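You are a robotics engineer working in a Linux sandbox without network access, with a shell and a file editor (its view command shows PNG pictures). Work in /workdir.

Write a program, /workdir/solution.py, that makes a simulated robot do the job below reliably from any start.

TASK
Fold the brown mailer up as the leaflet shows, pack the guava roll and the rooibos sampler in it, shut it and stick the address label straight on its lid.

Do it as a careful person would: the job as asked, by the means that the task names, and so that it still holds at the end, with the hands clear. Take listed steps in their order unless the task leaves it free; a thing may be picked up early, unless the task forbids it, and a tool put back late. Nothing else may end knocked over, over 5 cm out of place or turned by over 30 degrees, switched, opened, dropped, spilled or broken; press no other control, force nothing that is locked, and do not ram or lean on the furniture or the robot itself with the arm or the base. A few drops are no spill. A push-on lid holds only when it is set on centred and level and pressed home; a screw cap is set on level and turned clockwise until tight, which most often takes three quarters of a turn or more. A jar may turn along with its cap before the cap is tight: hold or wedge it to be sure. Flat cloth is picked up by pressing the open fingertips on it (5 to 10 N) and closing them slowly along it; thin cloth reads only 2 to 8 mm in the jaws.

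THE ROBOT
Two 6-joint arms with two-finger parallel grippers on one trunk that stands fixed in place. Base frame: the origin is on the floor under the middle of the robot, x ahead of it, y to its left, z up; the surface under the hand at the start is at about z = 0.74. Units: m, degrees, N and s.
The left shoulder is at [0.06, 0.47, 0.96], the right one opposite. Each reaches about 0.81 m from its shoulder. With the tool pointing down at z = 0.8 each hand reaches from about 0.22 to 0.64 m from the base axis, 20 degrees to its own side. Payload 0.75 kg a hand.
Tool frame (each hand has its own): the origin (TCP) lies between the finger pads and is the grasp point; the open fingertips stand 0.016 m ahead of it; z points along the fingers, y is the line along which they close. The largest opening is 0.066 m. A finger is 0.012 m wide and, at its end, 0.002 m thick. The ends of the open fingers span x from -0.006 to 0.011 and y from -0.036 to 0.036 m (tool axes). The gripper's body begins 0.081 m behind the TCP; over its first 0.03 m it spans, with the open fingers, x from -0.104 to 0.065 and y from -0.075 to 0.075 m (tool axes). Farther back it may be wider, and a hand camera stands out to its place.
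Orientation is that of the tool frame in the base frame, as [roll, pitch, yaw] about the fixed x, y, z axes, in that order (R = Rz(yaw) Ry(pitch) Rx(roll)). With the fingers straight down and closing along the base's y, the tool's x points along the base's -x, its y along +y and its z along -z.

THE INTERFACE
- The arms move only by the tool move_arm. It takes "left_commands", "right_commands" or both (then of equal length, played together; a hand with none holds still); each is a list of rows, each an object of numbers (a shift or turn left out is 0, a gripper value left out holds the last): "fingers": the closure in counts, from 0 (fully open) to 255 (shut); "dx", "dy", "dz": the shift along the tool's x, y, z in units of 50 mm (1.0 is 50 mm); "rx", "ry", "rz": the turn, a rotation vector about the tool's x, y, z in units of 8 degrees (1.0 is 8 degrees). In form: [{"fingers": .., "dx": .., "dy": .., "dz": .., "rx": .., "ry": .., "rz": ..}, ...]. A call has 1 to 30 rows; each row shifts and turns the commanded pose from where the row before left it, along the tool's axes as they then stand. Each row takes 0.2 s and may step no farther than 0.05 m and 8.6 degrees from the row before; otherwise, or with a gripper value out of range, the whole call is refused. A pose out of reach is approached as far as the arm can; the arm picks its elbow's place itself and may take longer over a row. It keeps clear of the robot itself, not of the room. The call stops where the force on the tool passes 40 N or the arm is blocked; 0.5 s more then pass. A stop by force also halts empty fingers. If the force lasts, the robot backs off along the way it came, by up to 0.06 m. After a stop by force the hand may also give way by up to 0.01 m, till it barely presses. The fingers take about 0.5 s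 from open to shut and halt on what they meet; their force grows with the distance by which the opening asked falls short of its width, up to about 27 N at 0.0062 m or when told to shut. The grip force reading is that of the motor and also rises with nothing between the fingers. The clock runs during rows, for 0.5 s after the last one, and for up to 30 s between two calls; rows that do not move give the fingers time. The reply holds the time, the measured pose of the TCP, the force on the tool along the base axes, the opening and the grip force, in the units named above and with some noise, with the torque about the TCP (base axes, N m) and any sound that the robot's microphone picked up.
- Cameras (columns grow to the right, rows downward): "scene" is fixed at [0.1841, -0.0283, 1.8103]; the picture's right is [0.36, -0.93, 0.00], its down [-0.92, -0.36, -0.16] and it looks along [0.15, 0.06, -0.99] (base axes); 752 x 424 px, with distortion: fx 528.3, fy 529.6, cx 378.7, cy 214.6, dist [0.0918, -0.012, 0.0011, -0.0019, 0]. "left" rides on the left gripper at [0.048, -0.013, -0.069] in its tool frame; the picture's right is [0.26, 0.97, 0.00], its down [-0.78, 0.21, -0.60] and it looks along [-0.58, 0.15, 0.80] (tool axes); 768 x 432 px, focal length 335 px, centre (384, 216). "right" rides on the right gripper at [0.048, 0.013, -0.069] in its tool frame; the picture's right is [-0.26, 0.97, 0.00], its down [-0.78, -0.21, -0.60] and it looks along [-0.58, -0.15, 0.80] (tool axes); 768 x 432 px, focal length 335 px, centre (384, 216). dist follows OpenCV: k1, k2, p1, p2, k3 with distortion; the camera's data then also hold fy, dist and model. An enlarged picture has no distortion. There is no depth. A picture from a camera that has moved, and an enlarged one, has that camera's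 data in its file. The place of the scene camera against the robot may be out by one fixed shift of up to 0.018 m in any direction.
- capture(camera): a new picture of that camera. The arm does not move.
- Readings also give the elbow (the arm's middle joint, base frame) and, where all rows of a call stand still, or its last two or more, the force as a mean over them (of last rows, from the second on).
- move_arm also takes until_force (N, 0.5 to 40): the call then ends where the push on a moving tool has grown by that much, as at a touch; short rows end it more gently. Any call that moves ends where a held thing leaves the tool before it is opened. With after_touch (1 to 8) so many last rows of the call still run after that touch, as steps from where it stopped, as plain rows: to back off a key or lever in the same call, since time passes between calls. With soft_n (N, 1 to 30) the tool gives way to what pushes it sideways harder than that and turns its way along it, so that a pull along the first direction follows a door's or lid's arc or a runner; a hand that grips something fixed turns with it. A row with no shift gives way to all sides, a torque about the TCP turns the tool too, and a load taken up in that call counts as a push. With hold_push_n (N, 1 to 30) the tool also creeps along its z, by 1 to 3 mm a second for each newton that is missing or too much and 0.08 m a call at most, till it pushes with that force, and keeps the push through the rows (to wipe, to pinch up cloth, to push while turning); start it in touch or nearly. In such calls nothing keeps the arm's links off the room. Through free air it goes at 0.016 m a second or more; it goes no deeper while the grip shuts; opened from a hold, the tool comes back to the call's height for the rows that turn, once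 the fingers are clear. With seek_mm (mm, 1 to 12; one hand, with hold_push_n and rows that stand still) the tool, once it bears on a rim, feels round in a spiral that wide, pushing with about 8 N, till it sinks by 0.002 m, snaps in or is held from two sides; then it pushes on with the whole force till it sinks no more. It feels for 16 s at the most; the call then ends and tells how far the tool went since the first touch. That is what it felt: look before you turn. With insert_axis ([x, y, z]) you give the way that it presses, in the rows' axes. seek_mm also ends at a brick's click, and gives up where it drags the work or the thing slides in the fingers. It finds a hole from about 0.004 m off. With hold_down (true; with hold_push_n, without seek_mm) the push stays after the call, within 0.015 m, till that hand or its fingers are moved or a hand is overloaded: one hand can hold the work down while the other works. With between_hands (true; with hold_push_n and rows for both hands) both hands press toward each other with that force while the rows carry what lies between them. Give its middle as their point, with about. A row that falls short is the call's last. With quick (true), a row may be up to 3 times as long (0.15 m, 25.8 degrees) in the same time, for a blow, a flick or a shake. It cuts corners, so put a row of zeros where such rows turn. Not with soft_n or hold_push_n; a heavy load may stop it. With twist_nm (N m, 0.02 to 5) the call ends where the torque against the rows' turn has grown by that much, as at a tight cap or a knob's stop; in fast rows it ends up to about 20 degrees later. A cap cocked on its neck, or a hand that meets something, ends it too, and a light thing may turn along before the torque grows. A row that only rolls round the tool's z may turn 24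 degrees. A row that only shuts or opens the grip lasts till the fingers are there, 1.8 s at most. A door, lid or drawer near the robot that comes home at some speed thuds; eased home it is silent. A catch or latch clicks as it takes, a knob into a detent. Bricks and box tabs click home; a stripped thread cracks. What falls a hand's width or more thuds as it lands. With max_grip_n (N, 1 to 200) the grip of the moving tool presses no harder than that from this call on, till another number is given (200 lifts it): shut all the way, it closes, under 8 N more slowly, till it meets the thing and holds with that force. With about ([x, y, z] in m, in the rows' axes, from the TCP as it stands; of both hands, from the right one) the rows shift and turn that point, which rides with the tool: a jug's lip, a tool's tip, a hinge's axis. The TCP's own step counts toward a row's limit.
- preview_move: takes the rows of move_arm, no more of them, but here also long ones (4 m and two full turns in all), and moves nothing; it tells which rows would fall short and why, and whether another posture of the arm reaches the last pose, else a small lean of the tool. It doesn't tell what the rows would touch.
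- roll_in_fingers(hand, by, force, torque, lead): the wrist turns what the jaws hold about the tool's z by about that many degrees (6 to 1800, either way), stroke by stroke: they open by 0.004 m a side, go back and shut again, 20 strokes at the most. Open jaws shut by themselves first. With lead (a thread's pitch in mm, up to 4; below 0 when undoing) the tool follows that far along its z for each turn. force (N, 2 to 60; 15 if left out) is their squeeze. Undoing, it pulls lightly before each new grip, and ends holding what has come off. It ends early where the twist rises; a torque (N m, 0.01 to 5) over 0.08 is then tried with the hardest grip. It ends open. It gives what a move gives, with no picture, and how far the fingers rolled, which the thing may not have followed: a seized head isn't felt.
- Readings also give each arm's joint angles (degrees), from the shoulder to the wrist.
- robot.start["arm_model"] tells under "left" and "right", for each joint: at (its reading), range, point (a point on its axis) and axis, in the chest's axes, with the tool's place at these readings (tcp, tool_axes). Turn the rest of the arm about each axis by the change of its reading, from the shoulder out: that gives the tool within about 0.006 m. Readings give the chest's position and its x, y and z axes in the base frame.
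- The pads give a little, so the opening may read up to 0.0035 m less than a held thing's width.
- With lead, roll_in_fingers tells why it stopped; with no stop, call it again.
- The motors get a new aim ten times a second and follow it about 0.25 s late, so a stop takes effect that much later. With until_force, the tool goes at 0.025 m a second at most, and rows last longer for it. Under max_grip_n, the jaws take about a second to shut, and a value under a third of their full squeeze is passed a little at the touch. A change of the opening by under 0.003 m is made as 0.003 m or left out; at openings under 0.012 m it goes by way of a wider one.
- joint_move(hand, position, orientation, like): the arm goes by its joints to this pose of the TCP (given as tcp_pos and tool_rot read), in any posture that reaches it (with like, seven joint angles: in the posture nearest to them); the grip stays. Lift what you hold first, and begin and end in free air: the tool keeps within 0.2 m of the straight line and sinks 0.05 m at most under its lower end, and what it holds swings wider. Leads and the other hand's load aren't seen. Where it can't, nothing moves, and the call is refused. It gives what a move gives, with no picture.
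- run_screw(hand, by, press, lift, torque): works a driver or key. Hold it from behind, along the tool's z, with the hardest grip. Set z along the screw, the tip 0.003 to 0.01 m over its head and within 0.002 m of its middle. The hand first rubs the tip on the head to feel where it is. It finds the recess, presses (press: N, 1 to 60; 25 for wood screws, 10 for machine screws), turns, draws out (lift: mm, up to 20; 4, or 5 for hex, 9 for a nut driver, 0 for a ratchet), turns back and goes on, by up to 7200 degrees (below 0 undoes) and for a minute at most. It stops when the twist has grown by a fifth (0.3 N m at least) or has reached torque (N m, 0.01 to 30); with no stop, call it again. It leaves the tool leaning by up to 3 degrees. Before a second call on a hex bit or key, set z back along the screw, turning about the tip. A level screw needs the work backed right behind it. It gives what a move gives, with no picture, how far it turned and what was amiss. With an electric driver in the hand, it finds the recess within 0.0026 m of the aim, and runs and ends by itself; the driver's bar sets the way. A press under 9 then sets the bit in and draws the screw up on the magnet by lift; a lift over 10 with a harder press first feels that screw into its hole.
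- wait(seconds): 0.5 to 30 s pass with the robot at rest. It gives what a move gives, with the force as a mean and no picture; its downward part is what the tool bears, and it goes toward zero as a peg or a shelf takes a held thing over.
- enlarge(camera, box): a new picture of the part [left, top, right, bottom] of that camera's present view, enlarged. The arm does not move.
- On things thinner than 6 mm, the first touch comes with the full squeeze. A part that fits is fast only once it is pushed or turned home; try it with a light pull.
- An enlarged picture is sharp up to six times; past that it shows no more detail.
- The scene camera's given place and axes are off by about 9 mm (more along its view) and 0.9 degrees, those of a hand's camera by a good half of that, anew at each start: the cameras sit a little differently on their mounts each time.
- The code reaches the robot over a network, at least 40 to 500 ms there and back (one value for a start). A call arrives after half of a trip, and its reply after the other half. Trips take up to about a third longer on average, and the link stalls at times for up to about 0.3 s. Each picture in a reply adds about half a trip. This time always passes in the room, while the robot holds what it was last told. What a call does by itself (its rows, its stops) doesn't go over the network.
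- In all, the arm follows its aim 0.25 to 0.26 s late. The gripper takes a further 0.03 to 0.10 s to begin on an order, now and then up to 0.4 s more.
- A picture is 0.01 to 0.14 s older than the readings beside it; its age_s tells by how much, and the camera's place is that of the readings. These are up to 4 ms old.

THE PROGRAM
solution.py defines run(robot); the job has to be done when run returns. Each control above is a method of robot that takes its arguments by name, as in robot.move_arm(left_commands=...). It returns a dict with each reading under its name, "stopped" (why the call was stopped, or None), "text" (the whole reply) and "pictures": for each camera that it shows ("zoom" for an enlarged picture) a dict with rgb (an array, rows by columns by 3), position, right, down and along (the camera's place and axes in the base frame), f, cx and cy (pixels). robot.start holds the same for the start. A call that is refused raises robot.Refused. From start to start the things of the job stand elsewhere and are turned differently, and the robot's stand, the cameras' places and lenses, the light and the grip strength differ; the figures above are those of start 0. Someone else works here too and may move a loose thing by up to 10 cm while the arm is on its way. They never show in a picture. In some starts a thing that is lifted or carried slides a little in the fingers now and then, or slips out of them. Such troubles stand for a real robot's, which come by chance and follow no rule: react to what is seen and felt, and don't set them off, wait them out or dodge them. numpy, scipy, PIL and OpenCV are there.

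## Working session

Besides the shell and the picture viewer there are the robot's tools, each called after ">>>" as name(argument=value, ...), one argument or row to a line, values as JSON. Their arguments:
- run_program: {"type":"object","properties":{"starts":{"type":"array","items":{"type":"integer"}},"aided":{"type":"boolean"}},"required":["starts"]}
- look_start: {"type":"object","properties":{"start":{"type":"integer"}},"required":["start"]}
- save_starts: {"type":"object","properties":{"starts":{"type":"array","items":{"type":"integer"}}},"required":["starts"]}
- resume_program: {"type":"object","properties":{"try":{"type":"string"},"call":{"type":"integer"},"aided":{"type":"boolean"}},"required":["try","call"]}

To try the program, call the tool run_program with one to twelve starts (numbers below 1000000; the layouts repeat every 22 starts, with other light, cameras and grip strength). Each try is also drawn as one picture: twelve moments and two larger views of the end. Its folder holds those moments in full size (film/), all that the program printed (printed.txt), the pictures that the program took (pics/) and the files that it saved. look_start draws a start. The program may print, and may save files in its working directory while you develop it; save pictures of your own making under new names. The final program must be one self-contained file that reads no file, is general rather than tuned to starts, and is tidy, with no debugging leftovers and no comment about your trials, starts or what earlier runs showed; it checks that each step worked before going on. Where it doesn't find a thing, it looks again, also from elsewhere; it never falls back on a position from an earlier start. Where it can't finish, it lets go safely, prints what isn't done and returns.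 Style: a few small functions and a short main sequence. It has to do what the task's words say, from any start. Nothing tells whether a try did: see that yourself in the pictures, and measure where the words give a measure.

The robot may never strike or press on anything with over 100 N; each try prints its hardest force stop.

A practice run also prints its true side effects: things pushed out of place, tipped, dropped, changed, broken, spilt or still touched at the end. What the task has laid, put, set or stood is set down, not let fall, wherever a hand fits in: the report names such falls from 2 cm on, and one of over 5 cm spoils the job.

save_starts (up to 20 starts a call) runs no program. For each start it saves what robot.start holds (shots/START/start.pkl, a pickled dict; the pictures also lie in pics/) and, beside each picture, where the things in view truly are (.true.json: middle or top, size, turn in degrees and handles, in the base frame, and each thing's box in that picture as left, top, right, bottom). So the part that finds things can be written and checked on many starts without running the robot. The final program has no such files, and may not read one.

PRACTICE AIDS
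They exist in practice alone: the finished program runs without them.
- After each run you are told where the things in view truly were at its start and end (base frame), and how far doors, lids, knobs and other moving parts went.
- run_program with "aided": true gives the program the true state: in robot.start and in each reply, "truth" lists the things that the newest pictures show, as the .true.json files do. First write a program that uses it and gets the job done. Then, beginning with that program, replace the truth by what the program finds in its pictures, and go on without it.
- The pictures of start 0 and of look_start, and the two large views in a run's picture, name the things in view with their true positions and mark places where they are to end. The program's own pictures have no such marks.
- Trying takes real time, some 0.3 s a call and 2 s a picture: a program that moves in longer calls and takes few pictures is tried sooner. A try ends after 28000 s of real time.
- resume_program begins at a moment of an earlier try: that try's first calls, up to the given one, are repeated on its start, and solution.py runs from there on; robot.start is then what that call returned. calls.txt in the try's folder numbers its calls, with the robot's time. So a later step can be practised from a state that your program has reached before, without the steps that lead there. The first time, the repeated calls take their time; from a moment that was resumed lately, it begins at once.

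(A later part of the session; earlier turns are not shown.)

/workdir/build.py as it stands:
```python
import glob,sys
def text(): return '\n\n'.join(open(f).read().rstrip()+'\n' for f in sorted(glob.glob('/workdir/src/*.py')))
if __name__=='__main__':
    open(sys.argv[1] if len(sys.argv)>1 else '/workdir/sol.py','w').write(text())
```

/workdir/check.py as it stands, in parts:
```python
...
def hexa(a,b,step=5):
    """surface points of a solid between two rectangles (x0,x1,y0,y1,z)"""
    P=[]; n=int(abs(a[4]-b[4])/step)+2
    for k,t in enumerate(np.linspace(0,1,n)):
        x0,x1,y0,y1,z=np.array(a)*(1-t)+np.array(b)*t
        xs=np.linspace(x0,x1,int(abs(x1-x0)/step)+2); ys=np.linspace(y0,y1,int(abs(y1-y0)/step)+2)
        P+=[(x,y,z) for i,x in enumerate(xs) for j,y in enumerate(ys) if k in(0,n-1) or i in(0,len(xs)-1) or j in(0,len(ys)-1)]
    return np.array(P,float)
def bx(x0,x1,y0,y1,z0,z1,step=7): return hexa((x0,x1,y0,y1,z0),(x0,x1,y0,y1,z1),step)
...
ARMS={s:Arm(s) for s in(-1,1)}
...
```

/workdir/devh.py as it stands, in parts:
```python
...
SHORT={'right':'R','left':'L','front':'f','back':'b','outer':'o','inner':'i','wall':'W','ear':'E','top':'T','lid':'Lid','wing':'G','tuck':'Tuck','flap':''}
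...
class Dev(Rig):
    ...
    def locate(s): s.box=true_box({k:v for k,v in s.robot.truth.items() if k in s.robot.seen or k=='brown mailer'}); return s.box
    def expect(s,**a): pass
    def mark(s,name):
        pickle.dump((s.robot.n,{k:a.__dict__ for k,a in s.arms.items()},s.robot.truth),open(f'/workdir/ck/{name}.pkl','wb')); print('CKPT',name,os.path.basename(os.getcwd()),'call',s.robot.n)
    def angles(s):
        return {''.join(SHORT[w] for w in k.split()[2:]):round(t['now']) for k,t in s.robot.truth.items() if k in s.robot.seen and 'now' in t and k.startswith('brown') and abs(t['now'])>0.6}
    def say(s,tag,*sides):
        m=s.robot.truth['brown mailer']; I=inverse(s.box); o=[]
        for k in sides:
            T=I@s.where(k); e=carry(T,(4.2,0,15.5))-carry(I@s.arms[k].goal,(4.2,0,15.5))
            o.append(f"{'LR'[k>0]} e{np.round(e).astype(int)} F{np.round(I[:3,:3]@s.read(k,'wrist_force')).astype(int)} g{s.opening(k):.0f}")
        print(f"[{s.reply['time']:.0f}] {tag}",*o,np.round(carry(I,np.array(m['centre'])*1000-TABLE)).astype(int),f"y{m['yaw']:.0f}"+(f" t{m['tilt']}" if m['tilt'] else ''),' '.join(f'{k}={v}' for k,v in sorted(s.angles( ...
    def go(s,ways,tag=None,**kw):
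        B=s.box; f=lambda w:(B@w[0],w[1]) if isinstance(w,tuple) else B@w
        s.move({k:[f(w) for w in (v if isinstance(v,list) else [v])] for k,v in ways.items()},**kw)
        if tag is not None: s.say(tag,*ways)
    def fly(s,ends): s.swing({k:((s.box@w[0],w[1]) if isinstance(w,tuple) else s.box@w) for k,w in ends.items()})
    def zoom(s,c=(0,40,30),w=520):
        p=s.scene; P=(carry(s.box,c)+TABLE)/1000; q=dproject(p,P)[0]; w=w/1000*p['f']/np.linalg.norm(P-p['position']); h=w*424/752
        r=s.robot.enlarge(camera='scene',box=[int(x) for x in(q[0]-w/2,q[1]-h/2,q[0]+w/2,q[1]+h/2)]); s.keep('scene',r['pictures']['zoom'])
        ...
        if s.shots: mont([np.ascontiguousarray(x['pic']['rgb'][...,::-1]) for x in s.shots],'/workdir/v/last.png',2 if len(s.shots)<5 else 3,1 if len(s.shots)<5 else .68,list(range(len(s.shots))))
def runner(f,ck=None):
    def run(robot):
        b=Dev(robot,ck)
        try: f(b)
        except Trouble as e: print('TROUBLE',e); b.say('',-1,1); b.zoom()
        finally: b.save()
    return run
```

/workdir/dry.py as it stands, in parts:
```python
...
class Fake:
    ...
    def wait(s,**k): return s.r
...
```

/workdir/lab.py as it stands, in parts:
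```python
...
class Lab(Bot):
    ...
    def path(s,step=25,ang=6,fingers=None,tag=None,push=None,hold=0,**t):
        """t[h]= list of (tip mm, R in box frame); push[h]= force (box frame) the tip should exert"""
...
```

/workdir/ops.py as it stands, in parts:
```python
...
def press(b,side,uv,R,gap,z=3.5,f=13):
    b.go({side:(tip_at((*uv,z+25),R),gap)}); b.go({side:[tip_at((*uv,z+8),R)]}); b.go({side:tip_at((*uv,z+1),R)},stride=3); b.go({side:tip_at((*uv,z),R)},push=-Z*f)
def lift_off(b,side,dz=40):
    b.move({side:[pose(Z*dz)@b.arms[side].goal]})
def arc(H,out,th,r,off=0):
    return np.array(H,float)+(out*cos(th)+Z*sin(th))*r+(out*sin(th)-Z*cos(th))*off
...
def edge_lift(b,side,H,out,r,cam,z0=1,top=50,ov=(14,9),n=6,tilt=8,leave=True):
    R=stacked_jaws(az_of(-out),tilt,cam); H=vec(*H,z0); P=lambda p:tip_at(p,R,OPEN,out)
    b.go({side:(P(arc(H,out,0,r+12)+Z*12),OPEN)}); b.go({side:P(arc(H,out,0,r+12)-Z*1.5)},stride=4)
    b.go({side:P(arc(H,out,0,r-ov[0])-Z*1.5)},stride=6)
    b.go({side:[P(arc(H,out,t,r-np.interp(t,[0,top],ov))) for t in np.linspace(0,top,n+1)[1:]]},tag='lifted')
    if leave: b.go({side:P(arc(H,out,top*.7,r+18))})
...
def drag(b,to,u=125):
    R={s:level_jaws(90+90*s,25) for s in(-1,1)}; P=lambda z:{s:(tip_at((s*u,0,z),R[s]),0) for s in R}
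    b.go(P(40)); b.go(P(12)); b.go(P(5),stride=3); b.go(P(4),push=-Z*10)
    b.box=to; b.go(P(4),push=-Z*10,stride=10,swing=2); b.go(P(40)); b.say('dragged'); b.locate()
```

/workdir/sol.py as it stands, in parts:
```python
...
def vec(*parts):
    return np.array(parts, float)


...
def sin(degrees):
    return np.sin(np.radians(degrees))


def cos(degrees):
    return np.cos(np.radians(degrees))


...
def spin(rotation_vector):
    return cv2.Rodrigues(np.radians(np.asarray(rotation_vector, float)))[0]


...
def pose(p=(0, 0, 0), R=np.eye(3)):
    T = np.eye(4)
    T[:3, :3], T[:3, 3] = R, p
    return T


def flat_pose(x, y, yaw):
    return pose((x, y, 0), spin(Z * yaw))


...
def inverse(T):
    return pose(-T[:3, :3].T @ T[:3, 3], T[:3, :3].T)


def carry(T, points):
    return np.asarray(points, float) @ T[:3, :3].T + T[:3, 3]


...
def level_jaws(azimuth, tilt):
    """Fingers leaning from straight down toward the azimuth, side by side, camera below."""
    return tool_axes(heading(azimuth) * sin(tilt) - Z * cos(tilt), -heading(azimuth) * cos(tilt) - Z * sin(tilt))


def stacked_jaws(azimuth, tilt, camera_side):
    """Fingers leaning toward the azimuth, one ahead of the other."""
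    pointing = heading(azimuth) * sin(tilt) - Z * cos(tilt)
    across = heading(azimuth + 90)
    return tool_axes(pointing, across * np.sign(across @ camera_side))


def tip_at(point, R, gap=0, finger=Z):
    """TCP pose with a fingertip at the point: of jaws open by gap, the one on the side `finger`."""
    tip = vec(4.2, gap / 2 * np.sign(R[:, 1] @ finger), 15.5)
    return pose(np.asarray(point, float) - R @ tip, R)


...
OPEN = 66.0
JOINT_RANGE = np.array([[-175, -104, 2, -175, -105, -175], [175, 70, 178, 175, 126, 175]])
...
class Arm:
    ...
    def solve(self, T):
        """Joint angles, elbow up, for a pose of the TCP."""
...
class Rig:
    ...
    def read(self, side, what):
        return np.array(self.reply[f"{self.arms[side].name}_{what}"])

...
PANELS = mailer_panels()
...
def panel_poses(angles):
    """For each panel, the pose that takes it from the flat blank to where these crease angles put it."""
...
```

>>> run_program(
  starts=[21],
  aided=true,
)

```text
start 21: the program ran to its end; ended at 68 s after 37 calls; force stops 0; side effects: parcel right inner is still touched; picture: runs/033_start21/film.png
truly, at the start (base frame, m): brown mailer middle [0.325, -0.013, 0.741], turned -91.0 degrees; guava roll middle [0.374, 0.287, 0.748], turned 177.0 degrees; brown mailer inside top [0.329, -0.013, 0.743], turned -91.0 degrees; rooibos sampler middle [0.407, 0.42, 0.749], turned 110.0 degrees; address label middle [0.282, -0.319, 0.815], turned -119.0 degrees; brown mailer right outer wall middle [0.322, -0.136, 0.741], turned to -0.0 degrees (shut 90.0, open 0.0); brown mailer back wall middle [0.411, -0.015, 0.741], turned to -0.0 degrees (shut 90.0, open 0.0); brown mailer right back ear middle [0.407, -0.13, 0.741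], turned to 0.0 degrees (shut 90.0, open 0.0); brown mailer right wall top middle [0.322, -0.169, 0.741], turned to 0.0 degrees (shut 90.0, open 0.0); brown mailer front wall middle [0.239, -0.011, 0.741], turned to 0.0 degrees (shut 90.0, open 0.0); brown mailer right front ear middle [0.238, -0.126, 0.741], turned to -0.0 degrees (shut 90.0, open 0.0); brown mailer right inner wall middle [0.321, -0.201, 0.741], turned to 0.0 degrees (shut 90.0, open 0.0); brown mailer right lid wing middle [0.494, -0.12, 0.741], turned to 0.0 degrees (shut 90.0, open 0.0); brown mailer lid middle [0.496, -0.017, 0.741], turned to -0.0 degrees (shut 90.0, open 0.0); brown mailer left outer wall middle [0.328, 0.11, 0.741], turned to -0.0 degrees (shut 90.0, open 0.0); brown mailer left back ear middle [0.412, 0.1, 0.741], turned to 0.0 degrees (shut 90.0, open 0.0)
truly, at the end (base frame, m): brown mailer middle [0.328, -0.013, 0.742], turned -93.0 degrees; guava roll middle [0.374, 0.287, 0.748], turned 177.0 degrees; brown mailer inside top [0.332, -0.014, 0.743], turned -93.0 degrees; rooibos sampler middle [0.407, 0.42, 0.749], turned 110.0 degrees; address label middle [0.282, -0.319, 0.815], turned -119.0 degrees; brown mailer right inner wall middle [0.319, -0.201, 0.741], turned to 0.1 degrees (shut 90.0, open 0.0); brown mailer right wall top middle [0.321, -0.169, 0.741], turned to -0.0 degrees (shut 90.0, open 0.0); brown mailer left lid wing middle [0.406, 0.087, 0.855], turned to 4.1 degrees (shut 90.0, open 0.0); brown mailer right outer wall middle [0.322, -0.136, 0.742], turned to -0.1 degrees (shut 90.0, open 0.0); brown mailer right back ear middle [0.384, -0.131, 0.769], turned to -1.0 degrees (shut 90.0, open 0.0); label feeder middle [0.319, -0.34, 0.777],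 turned -119.0 degrees; brown mailer left back ear middle [0.394, 0.098, 0.769], turned to -1.0 degrees (shut 90.0, open 0.0); brown mailer right front ear middle [0.238, -0.124, 0.742], turned to 1.4 degrees (shut 90.0, open 0.0); brown mailer left inner wall middle [0.337, 0.175, 0.742], turned to 0.1 degrees (shut 90.0, open 0.0); brown mailer left wall top middle [0.335, 0.142, 0.742], turned to 0.3 degrees (shut 90.0, open 0.0); brown mailer left outer wall middle [0.334, 0.109, 0.742], turned to 0.1 degrees (shut 90.0, open 0.0)
truly, parts that move: brown mailer right outer wall turns from 90 (shut) to 0 (open) degrees: -0 at the start, -0.1 to 2.5 on the way, -0.1 at the end; brown mailer back wall turns from 90 (shut) to 0 (open) degrees: -0 at the start, -0 to 41.4 on the way, 41.4 at the end; brown mailer right back ear turns from 90 (shut) to 0 (open) degrees: 0 at the start, -10.8 to 0.5 on the way, -1 at the end; brown mailer right wall top turns from 90 (shut) to 0 (open) degrees: 0 at the start, -0.1 to 1.7 on the way, -0 at the end; brown mailer front wall turns from 90 (shut) to 0 (open) degrees: 0 at the start, 0 to 0 on the way, 0 at the end; brown mailer right front ear turns from 90 (shut) to 0 (open) degrees: -0 at the start, -0 to 2 on the way, 1.4 at the end; brown mailer right inner wall turns from 90 (shut) to 0 (open) degrees: 0 at the start, 0 to 1.6 on the way, 0.1 at the end; brown mailer right lid wing turns from 90 (shut) to 0 (open) degrees: 0 at the start, 0 to 0.1 on the way, 0.1 at the end
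[14] lifted L e[-6  4  0] F[-17 -22   1] g66 [-2  1  2] y-92 LLidG=11
[29] under L e[ 0 -1 -1] F[ -7 -12   6] g66 [-2  1  2] y-92 LLidG=11
[31] up L e[-5 -1 -4] F[ -8 -13   5] g66 [-2  1  2] y-92 LLidG=28
[32] pinch L e[-2  2  3] F[-2 -5  8] g2 [-2  3  1] y-93 LLidG=38
[44] held R e[-2 -1  0] F[ 0  0 16] g66 [-2  2  2] y-93 LLidG=37
CKPT pinched 033_start21 call 24
[45] 15 12 28 L e[-3  1 -1] F[ 5 11 -4] g2 [0 1 9] y-93 t3 LLidG=25 Lid=5 RWT=1 RfE=1 RiW=1 RoW=1 bW=4
[46] 30 25 15 L e[-2  3  1] F[ -3 -11   6] g2 [ 0 -1 14] y-93 t6 LLidG=11 Lid=11 RWT=2 RfE=1 RiW=2 RoW=2 bW=12
[48] 60 52 0 L e[-3  3  1] F[ 6 16 -9] g2 [-1 -6 10] y-91 t4 LLidG=-2 Lid=11 RWT=1 RfE=2 RiW=1 RoW=2 bW=41
[50] 90 82 -4 L e[-5  7  1] F[-2 13 -5] g2 [-1 -7  5] y-91 t2 LLidG=-4 Lid=10 RbE=-2 RfE=2 RoW=2
[51] 120 112 -8 L e[-5  6  6] F[-6  8 -3] g2 [-1 -6  4] y-91 t1 LLidG=-8 Lid=7 RbE=-2 RfE=1 RoW=1
[53] 140 132 -8 L e[-3  6  3] F[-17   0  12] g2 [1 1 3] y-93 t1 LLidG=-6 RbE=-2 RoW=1
[54] 152 144 -8 L e[-5 10  6] F[-17   2  12] g2 [1 1 1] y-93 LLidG=-5 LbE=-3 RbE=-4
[63] wait [1 1 1] y-93 LLidG=-5 LbE=-11 RbE=-11
[65] back L e[-1  1  0] F[ -2 -11   6] g2 [2 1 3] y-93 t1 LLidG=-8 LbE=-1 Lid=-3 RbE=-1 RfE=1 RoW=1
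[68] out L e[ 0  0 -1] F[  4  11 -10] g25 [2 1 2] y-93 LLidG=4 LbE=-1 RbE=-1 RfE=1
CKPT backwall 033_start21 call 37
```

View /workdir/v/last.png

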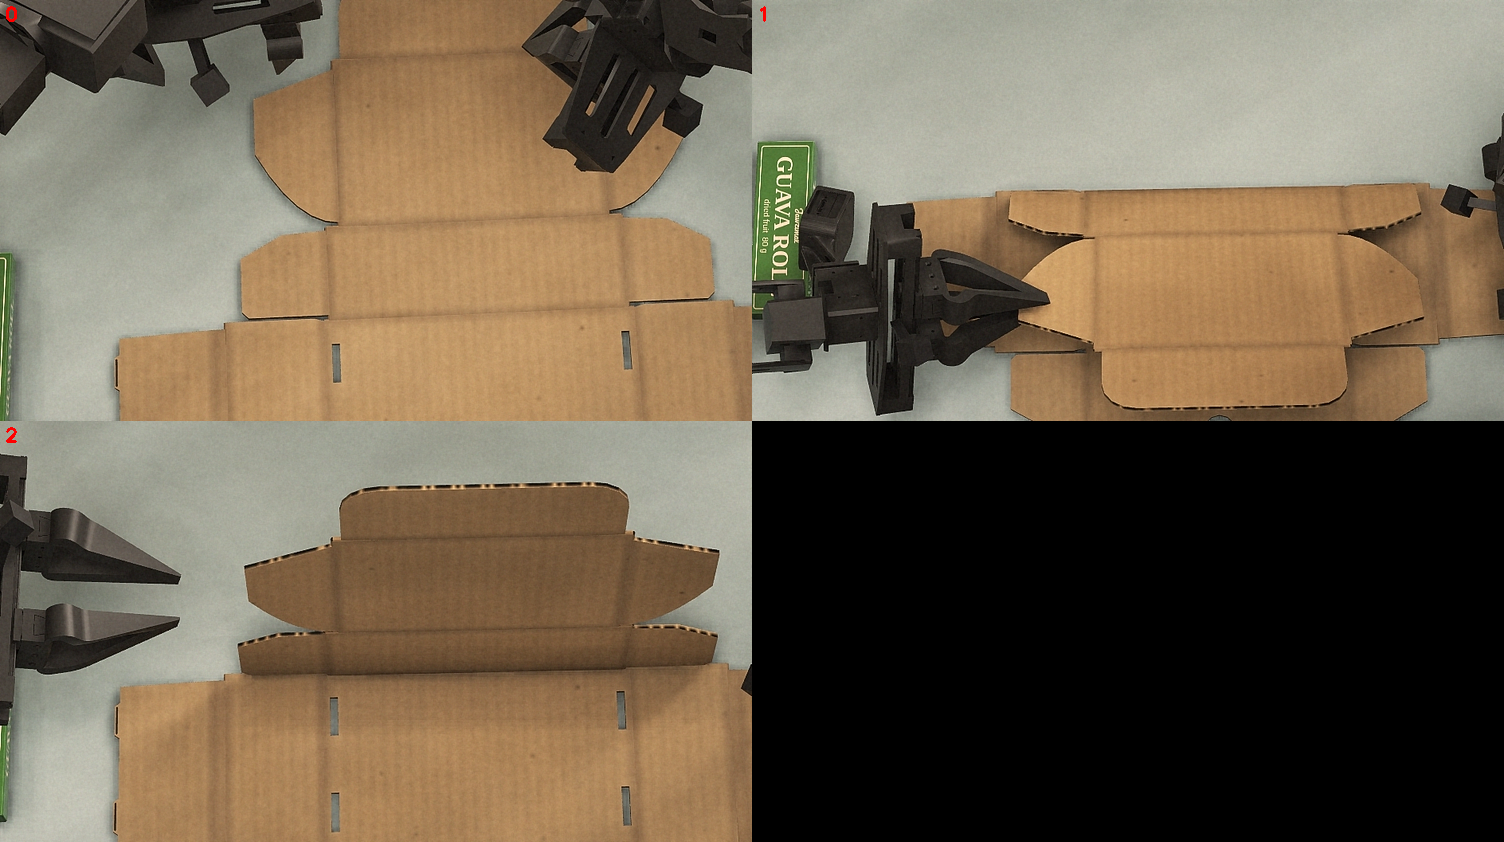

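```bash
cd /workdir; python - <<'E'
import pickle
S=pickle.load(open('runs/033_start21/shots.pkl','rb'))
for s in S[1:]:
    print(len(s['seen']),[n.replace('brown mailer','') for n in s['seen']])
    for k in s['seen']:
        if 'back' in k or 'lid' in k: t=s['truth'][k]; print('  ',k,t['centre'],t.get('pivot'),t.get('axis'),t.get('now'))
E
```

```text
16 ['', 'guava roll', ' inside', 'rooibos sampler', 'address label', ' left lid wing', ' right inner wall', ' right wall top', ' left outer wall', ' right outer wall', ' left front ear', ' left wall top', ' left back ear', ' right back ear', ' left inner wall', 'label feeder']
   brown mailer left lid wing [0.3, 0.093, 0.812] [0.3, 0.071, 0.809] [-0.84, 0.04, 0.54] -4.5
   brown mailer left back ear [0.37, 0.101, 0.761] [0.366, 0.076, 0.761] [-0.75, 0.04, 0.66] -3.8
   brown mailer right back ear [0.359, -0.129, 0.761] [0.357, -0.104, 0.761] [0.75, -0.04, -0.66] -4.1
16 ['', 'guava roll', ' inside', 'rooibos sampler', 'address label', ' right inner wall', ' right wall top', ' left lid wing', ' right outer wall', ' right back ear', 'label feeder', ' left back ear', ' right front ear', ' left inner wall', ' left wall top', ' left outer wall']
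   brown mailer left lid wing [0.406, 0.087, 0.855] [0.406, 0.065, 0.852] [0.16, -0.01, 0.99] 4.1
   brown mailer right back ear [0.384, -0.131, 0.769] [0.385, -0.106, 0.771] [-0.14, 0.01, -0.99] -1.0
   brown mailer left back ear [0.394, 0.098, 0.769] [0.393, 0.074, 0.771] [0.14, -0.01, 0.99] -1.0
```

```bash
cd /workdir; python - <<'E'
s=open('devh.py').read()
a=s.index("    def angles(s):"); b=s.index("    def say(")
s=s[:a]+'''    def angles(s):
        o={''.join(SHORT[w] for w in k.split()[2:]):round(t['now']) for k,t in s.robot.truth.items() if k in s.robot.seen and 'now' in t and k.startswith('brown')}
        for k in s.robot.seen:
            t=s.robot.truth[k]; w=k.split()
            if w[-1] in('ear','wing'):
                a=s.box[:3,:3].T@t['axis']*(1 if w[2]=='left' else -1); e=-1 if 'front' in k else 1; n='lid@' if w[-1]=='wing' else w[3][0]+'W'
                if n not in o: o[n]=round(np.degrees(np.arctan2(a[2]*e,a[1])))
        return {k:v for k,v in o.items() if abs(v)>2}
'''+s[b:]
s=s.replace("def runner(f,ck=None):\n    def run(robot):\n        b=Dev(robot,ck)","def runner(f,ck=None):\n    def run(robot):\n        b=sys.modules[__name__].Dev(robot,ck)")
open('devh.py','w').write(s)
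E
cp solution.py v/s_back.py
cat > solution.py <<'E'
import sys; sys.path.insert(0,'/workdir')
from ops import *
CK='backwall'
def main(b):
    b.expect(wallb=82); b.locate()
    lift_off(b,1,60); b.go({-1:pose(-X*40)@inverse(b.box)@b.arms[-1].goal})
    b.fly({s:(tip_at((s*140,-10,90),level_jaws(90+90*s,25)),0) for s in(-1,1)})
    drag(b,flat_pose(400,10,-90),135)
    b.zoom((0,-20,30),450); b.locate()
    RH=level_jaws(160,45)
    b.fly({1:tip_at((25,-10,70),RH),-1:(tip_at((-25,-130,80),stacked_jaws(90,8,X),OPEN,-Y),OPEN)})
    press(b,1,(25,-10),RH,0,4.5); b.locate()
    edge_lift(b,-1,(-25,-56.6),-Y,59,X,1.5,top=80,n=8,leave=False)
    b.zoom((0,-20,30),450)
    b.go({-1:pose((0,-25,0))@inverse(b.box)@b.arms[-1].goal},tag='off'); lift_off(b,-1,60)
    b.expect(wallf=35)
    R=level_jaws(45,30); H=vec(-25,-56.6,1.5); P=lambda t,r:tip_at(arc(H,-Y,t,r,4),R)
    lift_off(b,1,70); b.fly({1:(tip_at((205,0,70),level_jaws(0,0)),OPEN),-1:(P(55,105),0)}); press(b,1,(205,0),level_jaws(0,0),OPEN,3); b.locate()
    b.mark('front1')
    b.go({-1:[P(25,80),P(25,62)]}); b.expect(wallf=0)
    for t,r in((45,50),(70,45),(100,45),(130,45),(150,45),(160,45)): b.go({-1:P(t,r)},tag=str(t),stride=10)
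    b.zoom((0,-20,30),450); b.wait(3); b.say('wait')
    b.go({-1:[P(130,47),P(100,50),P(75,55),P(70,85)]},tag='back')
    b.zoom((0,-20,30),450); b.mark('front')
run=runner(main,CK)
E
python dry.py
```

```text
[8] R.cam/feeder 17 
[8] R.cam/feeder 16 
[8] R.cam/feeder 15 
[8] R.cam/feeder 14 
[8] R.cam/feeder 14 
[11] R.rail/wingR 7 
[11] L.cam/R.rail 16 
[12] L.rail/R.d405 28 
[12] L.rail/R.d405 27 
[12] L.rail/R.d405 28 
[12] L.f-/R.d405 28 
[12] L.f-/R.d405 27 
[12] L.f-/R.d405 27 
[12] L.f-/R.d405 26 
[13] L.rail/R.d405 27 
[13] L.rail/R.d405 27 
[13] L.cam/R.rail 15 
[13] L.cam/R.rail 13 
[13] L.cam/R.rail 11 
[13] L.cam/R.rail 10 
[13] L.rail/plate 27, L.cam/R.rail 9 
[13] L.cam/R.rail 9 
[13] L.cam/R.rail 11 
[13] L.cam/R.rail 12 
[13] L.cam/R.rail 14 
[13] L.cam/R.rail 21 
[13] L.cam/R.d405 13 
[13] L.cam/R.d405 1 
[13] L.cam/R.d405 2 
[15] L.cam/R.d405 8 
[15] L.cam/R.d405 7 
[15] L.cam/R.d405 11 
[18] L.cam/R.d405 7 
[18] L.cam/R.d405 8 
[18] L.cam/R.d405 10 
[18] L.cam/R.rail 15 
[20] L.cam/plate 5 
[20] L.f-/plate 20, L.rail/plate 7, L.cam/plate 0 
[20] L.f+/wallf 4, L.f-/wallf 6, L.rail/plate 2, L.cam/plate 3 
[21] L.rail/plate 9, L.cam/plate 9 
[21] L.rail/plate 16, L.cam/plate 16 
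[21] L.rail/plate 23, L.cam/plate 24 
```

```bash
cd /workdir; cat > solution.py <<'E'
import sys; sys.path.insert(0,'/workdir')
from ops import *
CK='backwall'
def main(b):
    b.expect(wallb=82); b.locate()
    lift_off(b,1,60); b.go({-1:pose(-X*40)@inverse(b.box)@b.arms[-1].goal})
    b.fly({s:(tip_at((s*140,-10,90),level_jaws(90+90*s,25)),0) for s in(-1,1)})
    drag(b,flat_pose(400,10,-90),135)
    b.zoom((0,-20,30),450); b.locate()
    RH=level_jaws(0,36); H=vec(-75,-56.6,2)
    def P(t,r,tilt=8,gap=OPEN,dz=0,off=0): return tip_at(arc(H,-Y,t,r,off)+Z*dz,spin(Y*20)@stacked_jaws(90,tilt,-X),gap,-Y),gap
    b.fly({-1:(tip_at((-165,0,70),RH),OPEN),1:P(0,71,dz=70)})
    press(b,-1,(-165,0),RH,OPEN,4,16); b.say('held',-1); b.locate(); b.mark('front0')
    b.go({1:P(0,71,dz=12)}); b.go({1:P(0,71,dz=-1.5)},stride=4,tag='down'); b.go({1:P(0,45,dz=-1.5)},stride=6,tag='in')
    b.go({1:[P(t,r) for t,r in((8,45),(16,46),(25,47),(35,48),(50,49))]},tag='lift')
    for a in((70,47,8,66),(90,45,10,66),(110,45,15,50),(130,45,20,36),(150,45,25,36),(160,45,25,36)): b.go({1:P(*a,off=1.5)},tag=str(a[0]),stride=10)
    b.zoom((0,-20,30),450); b.wait(3); b.say('wait')
    b.go({1:[P(130,47,20,36),P(100,50,15,50),P(75,50,8,66),P(75,50,8,66,dz=40)]},tag='back')
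    b.zoom((0,-20,30),450); b.mark('front')
run=runner(main,CK)
E
python dry.py
```

```text
[8] R.cam/feeder 17 
[8] R.cam/feeder 16 
[8] R.cam/feeder 15 
[8] R.cam/feeder 14 
[8] R.cam/feeder 14 
[12] R.d405/lid 9, R.d405/flap 5 
[12] R.d405/lid 5, R.d405/flap 7, R.d405/wingR 5 
[13] L.cam/guava 17 
[13] L.cam/guava 16 
[14] R.rail/plate 27 
[14] R.rail/plate 26 
[14] R.rail/plate 26 
[14] R.rail/plate 25 
[14] R.rail/plate 25 
FAIL step 2 of 3 [-63.6  -8.6  44.7] a pose is past a joint's stop of the right arm
[ 62.9  52.9  64.6 -23.5  36.  173.2]
['File "/workdir/solution.py", line 16, in main\n    for a in((70,47,8,66),(90,45,10,66),(110,45,15,50),(130,45,20,36),(150,45,25,36),(160,45,25,36)): b.go({1:P(*a,off=1.5)},tag=str(a[0]),stride=10)', 'File "/workdir/dry.py", line 31, in move\n    import traceback; print([l.strip() for l in traceback.format_stack() if \'solution.py\' in l or \'ops.py\' in l]); sys.exit()']
```

```bash
cd /workdir; python - <<'E'
s=open('solution.py').read()
s=s.replace("spin(Y*20)@stacked_jaws(90,tilt,-X)","spin(Z*(tilt-8)*1.3)@spin(Y*20)@stacked_jaws(90,tilt,-X)")
s=s.replace("    b.fly({-1:(tip_at((-165,0,70),RH),OPEN),1:P(0,71,dz=70)})","    b.go({1:tip_at((100,-90,90),level_jaws(180,25))}); b.fly({-1:(tip_at((-165,0,70),RH),OPEN),1:P(0,71,dz=70)})")
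open('solution.py','w').write(s)
E
python dry.py
```

```text
[8] R.cam/feeder 17 
[8] R.cam/feeder 16 
[8] R.cam/feeder 15 
[8] R.cam/feeder 14 
[8] R.cam/feeder 14 
[13] L.cam/guava 17 
[13] L.cam/guava 16 
[14] R.rail/plate 27 
[14] R.rail/plate 26 
[14] R.rail/plate 26 
[14] R.rail/plate 25 
[14] R.rail/plate 25 
```

>>> resume_program(
  try="033_start21",
  call=37,
  aided=true,
)

```text
start 21: the program ran to its end; ended at 117 s after 31 calls; force stops 0; side effects: parcel left inner is still touched; picture: runs/034_start21/film.png
truly, at the start (base frame, m): brown mailer middle [0.325, -0.013, 0.741], turned -91.0 degrees; guava roll middle [0.374, 0.287, 0.748], turned 177.0 degrees; brown mailer inside top [0.329, -0.013, 0.743], turned -91.0 degrees; rooibos sampler middle [0.407, 0.42, 0.749], turned 110.0 degrees; address label middle [0.282, -0.319, 0.815], turned -119.0 degrees; brown mailer right outer wall middle [0.322, -0.136, 0.741], turned to -0.0 degrees (shut 90.0, open 0.0); brown mailer back wall middle [0.411, -0.015, 0.741], turned to -0.0 degrees (shut 90.0, open 0.0); brown mailer right back ear middle [0.407, -0.13, 0.741], turned to 0.0 degrees (shut 90.0, open 0.0); brown mailer right wall top middle [0.322, -0.169, 0.741], turned to 0.0 degrees (shut 90.0, open 0.0); brown mailer front wall middle [0.239, -0.011, 0.741], turned to 0.0 degrees (shut 90.0, open 0.0); brown mailer right front ear middle [0.238, -0.126, 0.741], turned to -0.0 degrees (shut 90.0, open 0.0); brown mailer right inner wall middle [0.321, -0.201, 0.741], turned to 0.0 degrees (shut 90.0, open 0.0); brown mailer right lid wing middle [0.494, -0.12, 0.741], turned to 0.0 degrees (shut 90.0, open 0.0); brown mailer lid middle [0.496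, -0.017, 0.741], turned to -0.0 degrees (shut 90.0, open 0.0); brown mailer left outer wall middle [0.328, 0.11, 0.741], turned to -0.0 degrees (shut 90.0, open 0.0); brown mailer left back ear middle [0.412, 0.1, 0.741], turned to 0.0 degrees (shut 90.0, open 0.0)
truly, at the end (base frame, m): brown mailer middle [0.391, 0.002, 0.742], turned -88.0 degrees; guava roll middle [0.374, 0.287, 0.748], turned 177.0 degrees; brown mailer inside top [0.395, 0.002, 0.743], turned -88.0 degrees; rooibos sampler middle [0.407, 0.42, 0.749], turned 110.0 degrees; address label middle [0.282, -0.319, 0.815], turned -119.0 degrees; brown mailer left inner wall middle [0.384, 0.19, 0.741], turned to 0.6 degrees (shut 90.0, open 0.0); brown mailer left wall top middle [0.385, 0.158, 0.741], turned to -0.4 degrees (shut 90.0, open 0.0); brown mailer left outer wall middle [0.386, 0.125, 0.742], turned to -0.2 degrees (shut 90.0, open 0.0); brown mailer left back ear middle [0.449, 0.119, 0.769], turned to -1.0 degrees (shut 90.0, open 0.0); brown mailer left front ear middle [0.302, 0.114, 0.744], turned to 0.6 degrees (shut 90.0, open 0.0); brown mailer left lid wing middle [0.467, 0.108, 0.854], turned to 4.2 degrees (shut 90.0, open 0.0); brown mailer front wall middle [0.305, -0.001, 0.744], turned to 5.1 degrees (shut 90.0, open 0.0); brown mailer lid middle [0.472, 0.004, 0.853], turned to -0.7 degrees (shut 90.0, open 0.0); brown mailer back wall middle [0.453, 0.004, 0.771], turned to 77.7 degrees (shut 90.0, open 0.0); brown mailer tuck flap middle [0.49, 0.005, 0.931], turned to 0.1 degrees (shut 90.0, open 0.0); brown mailer right lid wing middle [0.476, -0.099, 0.853], turned to 0.1 degrees (shut 90.0, open 0.0)
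truly, parts that move: brown mailer right outer wall turns from 90 (shut) to 0 (open) degrees: -0 at the start, -0.1 to 2.5 on the way, 0.3 at the end; brown mailer back wall turns from 90 (shut) to 0 (open) degrees: -0 at the start, -0 to 78.5 on the way, 77.7 at the end; brown mailer right back ear turns from 90 (shut) to 0 (open) degrees: 0 at the start, -10.8 to 0.5 on the way, -1 at the end; brown mailer right wall top turns from 90 (shut) to 0 (open) degrees: 0 at the start, -0.1 to 1.7 on the way, 0.2 at the end; brown mailer front wall turns from 90 (shut) to 0 (open) degrees: 0 at the start, 0 to 20.5 on the way, 5.1 at the end; brown mailer right front ear turns from 90 (shut) to 0 (open) degrees: -0 at the start, -0 to 2 on the way, 0.7 at the end; brown mailer right inner wall turns from 90 (shut) to 0 (open) degrees: 0 at the start, 0 to 1.6 on the way, 0.1 at the end; brown mailer right lid wing turns from 90 (shut) to 0 (open) degrees: 0 at the start, 0 to 0.1 on the way, 0.1 at the end
[85] dragged [  6 -19   2] y-90 LLidG=4 bW=78 lid@=78
[99] held L e[-1  3  2] F[-6 -1 25] g66 [1 1 2] y-90 LLidG=4 bW=78 lid@=78
CKPT front0 034_start21 call 54
[101] down R e[0 0 3] F[ 5 -3  5] g66 [0 0 2] y-90 LLidG=4 bW=78 lid@=78
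[103] in R e[ -5 -13   2] F[ 18 -13   5] g66 [0 0 2] y-90 LLidG=4 bW=78 lid@=78
[105] lift R e[ -5 -22  -5] F[ -2  -8 -10] g66 [-4  6 38] y-89 t12 LLidG=4 LWT=7 LiW=9 LoW=-4 bW=78 fW=10 lid@=78
[106] 70 R e[ -8 -31  -3] F[ 22 -24   4] g66 [-4  8 41] y-88 t16 LLidG=4 LWT=7 LiW=6 bW=78 fW=20 lid@=78
[107] 90 R e[1 0 5] F[15 -9  1] g66 [1 9 2] y-88 LLidG=4 bW=78 fW=5 lid@=77
[108] 110 R e[1 1 0] F[-13   7  -2] g50 [1 9 2] y-88 LLidG=4 bW=78 fW=5 lid@=77
[109] 130 R e[ 0 -1  1] F[-11   6  -2] g36 [1 9 2] y-88 LLidG=4 bW=78 fW=5 lid@=77
[110] 150 R e[-1  0  3] F[-3  1  4] g36 [1 9 2] y-88 LLidG=4 bW=78 fW=5 lid@=77
[111] 160 R e[-2 -1  5] F[12 -8  4] g36 [1 9 2] y-88 LLidG=4 bW=78 fW=5 lid@=77
[115] wait [1 9 2] y-88 LLidG=4 bW=78 fW=5 lid@=77
[117] back R e[-1 -2  5] F[ 1  0 -6] g66 [1 9 2] y-88 LLidG=4 bW=78 fW=5 lid@=77
CKPT front 034_start21 call 68
```

View /workdir/v/last.png

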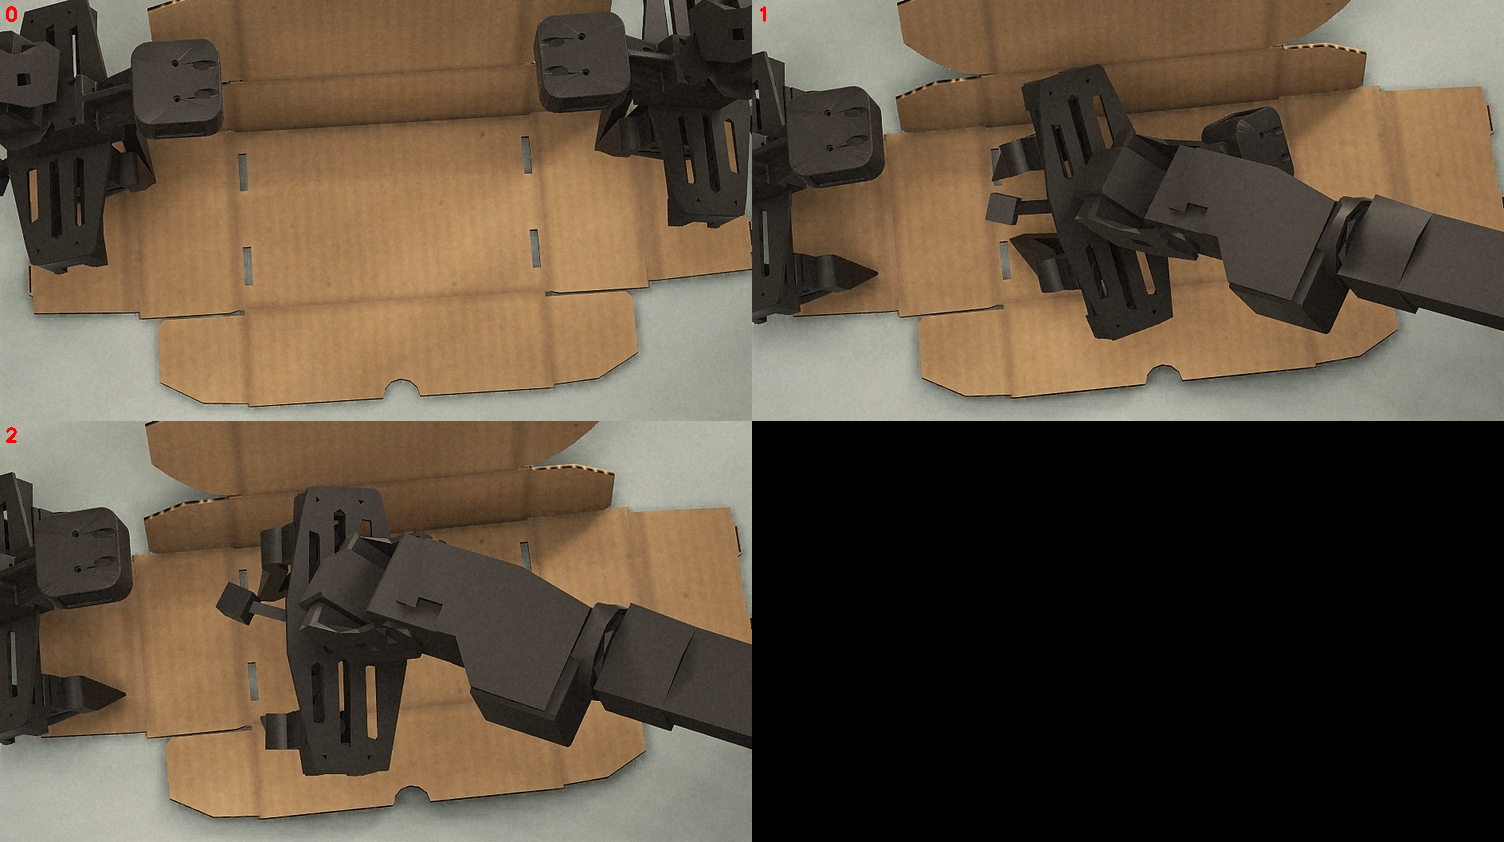

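```bash
cd /workdir; cat > opt.py <<'E'
"""dev: fast clearance + random search"""
from check import *
_f=np.vstack([hexa((-1,9,0,2,15.5),(-28,28,0,26,-55),8),hexa((-22,22,0,26,-60),(-22,22,0,26,-72),14)])
BOXES={s:np.array([(-20,20,-75,75,-100,-72),(22,62,s*13-13,s*13+13,-95,-62),(-110,-60,-21,21,-140,-97),(-60,-35,-18,18,-137,-115),(-37,20,-30,30,-135,-100),(-28,28,-28,28,-228,-135)],float) for s in(-1,1)}
_P={s:np.vstack([bx(*b,step=14) for b in BOXES[s]]) for s in(-1,1)}
def pts(s,T,g,tips=True):
    f=_f if tips else _f[_f[:,2]<-8]
    return carry(T,np.vstack([f+[0,g/2,0],(f+[0,g/2,0])*[1,-1,1],_P[s]]))
def hand_sdf(s,T,g,P):
    Q=carry(inverse(T),P); b=BOXES[s]; d=np.maximum(b[:,::2]-Q[:,None],Q[:,None]-b[:,1::2]); d=(np.linalg.norm(np.maximum(d,0),axis=2)+np.minimum(d.max(2),0)).min(1)
    t=np.clip((15.5-Q[:,2])/70.5,0,1); y=abs(Q[:,1])-g/2
    e=np.stack([(abs(Q[:,0]-4*(1-t))-5-23*t)*.94,np.maximum(-y,(y-2-24*t)*.94),np.maximum(Q[:,2]-15.5,-72-Q[:,2])],1)
    return np.minimum(d,np.linalg.norm(np.maximum(e,0),axis=1)+np.minimum(e.max(1),0))
_MP={}
for k,p in PANELS.items():
    poly=np.array(p[3],float); E=[a+(b-a)*t for a,b in zip(poly,np.roll(poly,-1,0)) for t in np.arange(0,1,6/max(6,np.linalg.norm(b-a)))]
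    lo,hi=poly.min(0),poly.max(0); G=[(x,y) for x in np.arange(lo[0]+5,hi[0],11) for y in np.arange(lo[1]+5,hi[1],11) if cv2.pointPolygonTest(poly.astype(np.float32),(x,y),False)>0]
    _MP[k]=np.c_[np.array(E+G),np.full(len(E+G),1.5)]
def card(angles,only=None,skip=()):
    PP=panel_poses(angles); P=[carry(PP[k],_MP[k]) for k in PANELS if not np.allclose(PP[k],np.eye(4)) and (only is None or k in only) and k not in skip]
    return np.vstack(P) if P else np.zeros((0,3))
def reach(s,T):
    a=ARMS[s]; d=np.linalg.norm(T[:3,3]-T[:3,2]*199.7-a.shoulder)
    if d>604: return 595-d
    q=a.solve(T); return min(595-d,(q-JOINT_RANGE[0]).min()-8,(JOINT_RANGE[1]-q).min()-8,q[4]-12)
def room(s,B,T,g):
    P=pts(s,B@T,g,False); body=carry(B@T,_P[s])
    return body[:,2].min()-3, np.hypot(np.maximum(P[:,0]-190,0),np.maximum(P[:,2]-93,0)).min()-12
def search(f,x0,sd,n=1200,seed=0):
    r=np.random.default_rng(seed); x=np.array(x0,float); v=f(x)
    for i in range(n):
        y=x+r.normal(size=len(x))*sd*(1-.9*i/n)*(r.random(len(x))<.6); w=f(y)
        if w>v: x,v=y,w
    return x,v
def tool(az,tilt,roll): return level_jaws(az,tilt)@spin(Z*roll)
E
cat > v/o1.py <<'E'
import sys; sys.path.insert(0,'/workdir')
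from opt import *
B=flat_pose(400,0,-90)
C=np.vstack([card({('wall',1):a}) for a in(78,92)]+[card({('wall',-1):a}) for a in(40,60,80,100,120,140,165)])
def arc(H,out,th,r): return H+(out*cos(th)+Z*sin(th))*r
def lifter(ul,rho,slide):
    o=[]
    for t,r,tilt,g,k in((0,71,8,66,0),(0,50,8,66,0),(30,48,8,66,0),(55,48,8,66,.3),(80,46,9,66,.7),(110,45,15,50,1),(135,45,20,36,1),(160,45,25,36,1)):
        o.append((tip_at(arc(vec(ul+slide*k,-56.6,2),-Y,t,r),spin(Z*(tilt-8)*1.3)@spin(Y*rho)@stacked_jaws(90,tilt,-X),g,-Y),g))
    return o
def f(x,off,show=0):
    uh,vh,az,tilt,roll,rho,slide=x
    if not(-80<uh<60 and vh<45 and 0<=slide<70 and 0<rho<26): return -99
    T=tip_at((uh,vh,3),tool(az,tilt,roll)); P=pts(-1,T,0); L=lifter(uh+off,rho,slide)
    c=[hand_sdf(-1,T,0,C).min()+4,min(hand_sdf(1,A,g,P).min() for A,g in L),*room(-1,B,T,0),reach(-1,B@T)+15,min(reach(1,B@A) for A,g in L)+20]
    if show: print(off,x,np.array(c))
    return min(c)
for off in(25,45):
  for x0 in([-72,25,20,38,0,20,50],[-72,20,35,25,180,20,40],[-60,10,0,40,90,20,30]):
    x,v=search(lambda x:f(x,off),x0,vec(10,8,12,6,15,4,10),350); f(x,off,1)
E
time python v/o1.py
```

```text
25 [-78.   25.1   9.1  45.4   1.7  25.8  63.3] [ 11.6  49.4  12.8 134.5  33.4  21.8]
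25 [-79.5  18.6   8.2  33.8 177.1  24.   42.9] [  9.2  32.5  29.4 129.6  29.4  24. ]
25 [-79.7  26.7   9.   35.4 100.5  21.   65.6] [14.  22.2 26.1 99.  20.2 23.6]
45 [-78.   25.1   9.1  45.4   1.7  25.8  63.3] [ 11.6  62.1  12.8 134.5  33.4  21. ]
45 [-78.7  22.2   6.5  39.  182.5  18.   50.4] [ 12.   57.   15.  136.1  31.9  25.2]
45 [-79.7  26.7   9.   35.4 100.5  21.   65.6] [14.  41.1 26.1 99.  20.2 21.8]
real	0m19.177s
user	0m18.153s
sys	0m1.045s
```

```bash
cd /workdir; cat > solution.py <<'E'
import sys; sys.path.insert(0,'/workdir')
from ops import *
CK='front0'
def main(b):
    b.expect(wallb=80); b.locate()
    RH=level_jaws(10,42); H=vec(-55,-56.6,2)
    def P(t,r,tilt=8,gap=OPEN,k=0,dz=0,off=0): return tip_at(arc(H+X*55*k,-Y,t,r,off)+Z*dz,spin(Z*(tilt-8)*1.3)@spin(Y*22)@stacked_jaws(90,tilt,-X),gap,-Y),gap
    lift_off(b,-1,30); b.go({-1:(tip_at((-150,5,30),RH),0),1:P(0,71,dz=50)})
    press(b,-1,(-75,25),RH,0,6,14); b.say('held',-1); b.locate()
    b.go({1:P(0,71,dz=12)}); b.go({1:P(0,71,dz=-2.5)},stride=4,tag='down'); b.go({1:P(0,45,dz=-2.5)},stride=6,tag='in')
    b.go({1:[P(t,r) for t,r in((8,45),(16,46),(25,47),(35,48),(50,48))]},tag='lift')
    for a in((70,46,8,66,.2),(90,45,10,66,.6),(110,45,15,50,1),(130,45,20,36,1),(150,45,25,36,1),(160,45,25,36,1)): b.go({1:P(*a,off=1.5)},tag=str(a[0]),stride=10)
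    b.zoom((0,-20,30),450); b.wait(3); b.say('wait')
    b.go({1:[P(130,47,20,36,1),P(100,50,15,50,1),P(75,50,8,66,1),P(75,50,8,66,1,dz=40)]},tag='back')
    b.zoom((0,-20,30),450); b.mark('front')
run=runner(main,CK)
E
python dry.py
```

```text
[9] L.rail/wingL -3 
[9] L.rail/wingL 0 
[9] L.rail/wingL 1 
[9] L.rail/wingL 2 
[9] L.rail/wingL 4 
[9] L.rail/wingL 4 
[10] R.rail/plate 12 
[10] R.f-/plate 26, R.rail/plate 9 
[10] R.f-/plate 26, R.rail/plate 8 
[10] R.f-/plate 26, R.rail/plate 7 
[10] R.f-/plate 26, R.rail/plate 7 
[10] R.f-/plate 26, R.rail/plate 7 
[10] R.rail/plate 12 
[10] R.rail/plate 22, L.rail/R.cam 29 
[10] L.rail/R.cam 28 
[10] L.rail/R.cam 28 
[12] L.d405/R.cam 31 
[12] L.d405/R.cam 31 
[12] L.d405/R.cam 31 
```

>>> resume_program(
  try="034_start21",
  call=54,
  aided=true,
)

```text
start 21: the program ran to its end; ended at 123 s after 20 calls; force stops 0; side effects: parcel is still touched; picture: runs/035_start21/film.png
truly, at the start (base frame, m): brown mailer middle [0.325, -0.013, 0.741], turned -91.0 degrees; guava roll middle [0.374, 0.287, 0.748], turned 177.0 degrees; brown mailer inside top [0.329, -0.013, 0.743], turned -91.0 degrees; rooibos sampler middle [0.407, 0.42, 0.749], turned 110.0 degrees; address label middle [0.282, -0.319, 0.815], turned -119.0 degrees; brown mailer right outer wall middle [0.322, -0.136, 0.741], turned to -0.0 degrees (shut 90.0, open 0.0); brown mailer back wall middle [0.411, -0.015, 0.741], turned to -0.0 degrees (shut 90.0, open 0.0); brown mailer right back ear middle [0.407, -0.13, 0.741], turned to 0.0 degrees (shut 90.0, open 0.0); brown mailer right wall top middle [0.322, -0.169, 0.741], turned to 0.0 degrees (shut 90.0, open 0.0); brown mailer front wall middle [0.239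, -0.011, 0.741], turned to 0.0 degrees (shut 90.0, open 0.0); brown mailer right front ear middle [0.238, -0.126, 0.741], turned to -0.0 degrees (shut 90.0, open 0.0); brown mailer right inner wall middle [0.321, -0.201, 0.741], turned to 0.0 degrees (shut 90.0, open 0.0); brown mailer right lid wing middle [0.494, -0.12, 0.741], turned to 0.0 degrees (shut 90.0, open 0.0); brown mailer lid middle [0.496, -0.017, 0.741], turned to -0.0 degrees (shut 90.0, open 0.0); brown mailer left outer wall middle [0.328, 0.11, 0.741], turned to -0.0 degrees (shut 90.0, open 0.0); brown mailer left back ear middle [0.412, 0.1, 0.741], turned to 0.0 degrees (shut 90.0, open 0.0)
truly, at the end (base frame, m): brown mailer middle [0.381, 0.001, 0.741], turned -91.0 degrees; guava roll middle [0.374, 0.287, 0.748], turned 177.0 degrees; brown mailer inside top [0.385, 0.001, 0.743], turned -91.0 degrees; rooibos sampler middle [0.407, 0.42, 0.749], turned 110.0 degrees; address label middle [0.282, -0.319, 0.815], turned -119.0 degrees; brown mailer left outer wall middle [0.384, 0.124, 0.742], turned to 0.0 degrees (shut 90.0, open 0.0); brown mailer left back ear middle [0.447, 0.114, 0.769], turned to -1.0 degrees (shut 90.0, open 0.0); brown mailer left wall top middle [0.385, 0.157, 0.742], turned to -0.2 degrees (shut 90.0, open 0.0); brown mailer back wall middle [0.444, 0.0, 0.771], turned to 78.1 degrees (shut 90.0, open 0.0); brown mailer left inner wall middle [0.386, 0.189, 0.742], turned to 0.1 degrees (shut 90.0, open 0.0); brown mailer left lid wing middle [0.463, 0.103, 0.854], turned to 4.6 degrees (shut 90.0, open 0.0); brown mailer left front ear middle [0.299, 0.118, 0.742], turned to 0.0 degrees (shut 90.0, open 0.0); brown mailer front wall middle [0.296, 0.003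, 0.742], turned to 0.0 degrees (shut 90.0, open 0.0); brown mailer lid middle [0.462, -0.001, 0.853], turned to -0.7 degrees (shut 90.0, open 0.0); brown mailer right lid wing middle [0.46, -0.104, 0.854], turned to 0.1 degrees (shut 90.0, open 0.0); brown mailer right front ear middle [0.294, -0.112, 0.742], turned to 1.2 degrees (shut 90.0, open 0.0)
truly, parts that move: brown mailer right outer wall turns from 90 (shut) to 0 (open) degrees: -0 at the start, -0.1 to -0 on the way, -0 at the end; brown mailer back wall turns from 90 (shut) to 0 (open) degrees: -0 at the start, -0 to 78.5 on the way, 78.1 at the end; brown mailer right back ear turns from 90 (shut) to 0 (open) degrees: 0 at the start, -1 to 0 on the way, -1 at the end; brown mailer right wall top turns from 90 (shut) to 0 (open) degrees: 0 at the start, 0 to 0.2 on the way, 0.2 at the end; brown mailer front wall turns from 90 (shut) to 0 (open) degrees: 0 at the start, 0 to 0 on the way, 0 at the end; brown mailer right front ear turns from 90 (shut) to 0 (open) degrees: -0 at the start, -0 to 1.4 on the way, 1.2 at the end; brown mailer right inner wall turns from 90 (shut) to 0 (open) degrees: 0 at the start, 0 to 0.1 on the way, 0.1 at the end; brown mailer right lid wing turns from 90 (shut) to 0 (open) degrees: 0 at the start, 0 to 0.1 on the way, 0.1 at the end
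[105] held L e[1 1 1] F[ 3  2 16] g0 [ 2 -1  1] y-91 LLidG=5 bW=78 lid@=77
[108] down R e[ 0 -1  4] F[13 -5  9] g66 [0 0 1] y-91 LLidG=5 bW=78 lid@=77
[109] in R e[ -5 -13   4] F[ 15 -14   7] g66 [0 0 1] y-91 LLidG=5 bW=78 lid@=77
[111] lift R e[-2  0  3] F[-1 -1 -8] g66 [0 0 1] y-91 LLidG=5 bW=78 lid@=77
[112] 70 R e[-1 -2  2] F[-12   7  -5] g66 [0 0 1] y-91 LLidG=5 bW=78 lid@=77
[113] 90 R e[-1 -1  4] F[-12   7  -6] g66 [0 0 1] y-91 LLidG=5 bW=78 lid@=77
[114] 110 R e[-1 -1  3] F[-12   7  -4] g50 [0 0 1] y-91 LLidG=5 bW=78 lid@=77
[115] 130 R e[-1 -1  4] F[-3  1  4] g36 [0 0 1] y-91 LLidG=5 bW=78 lid@=77
[116] 150 R e[-2 -1  3] F[-3  1  4] g36 [0 0 1] y-91 LLidG=5 bW=78 lid@=77
[117] 160 R e[-3  0  4] F[ 8 -7  4] g36 [0 0 1] y-91 LLidG=5 bW=78 lid@=77
[121] wait [0 0 1] y-91 LLidG=5 bW=78 lid@=77
[123] back R e[-2  1  3] F[ 0  0 -6] g66 [0 0 1] y-91 LLidG=5 bW=78 lid@=77
CKPT front 035_start21 call 74
```

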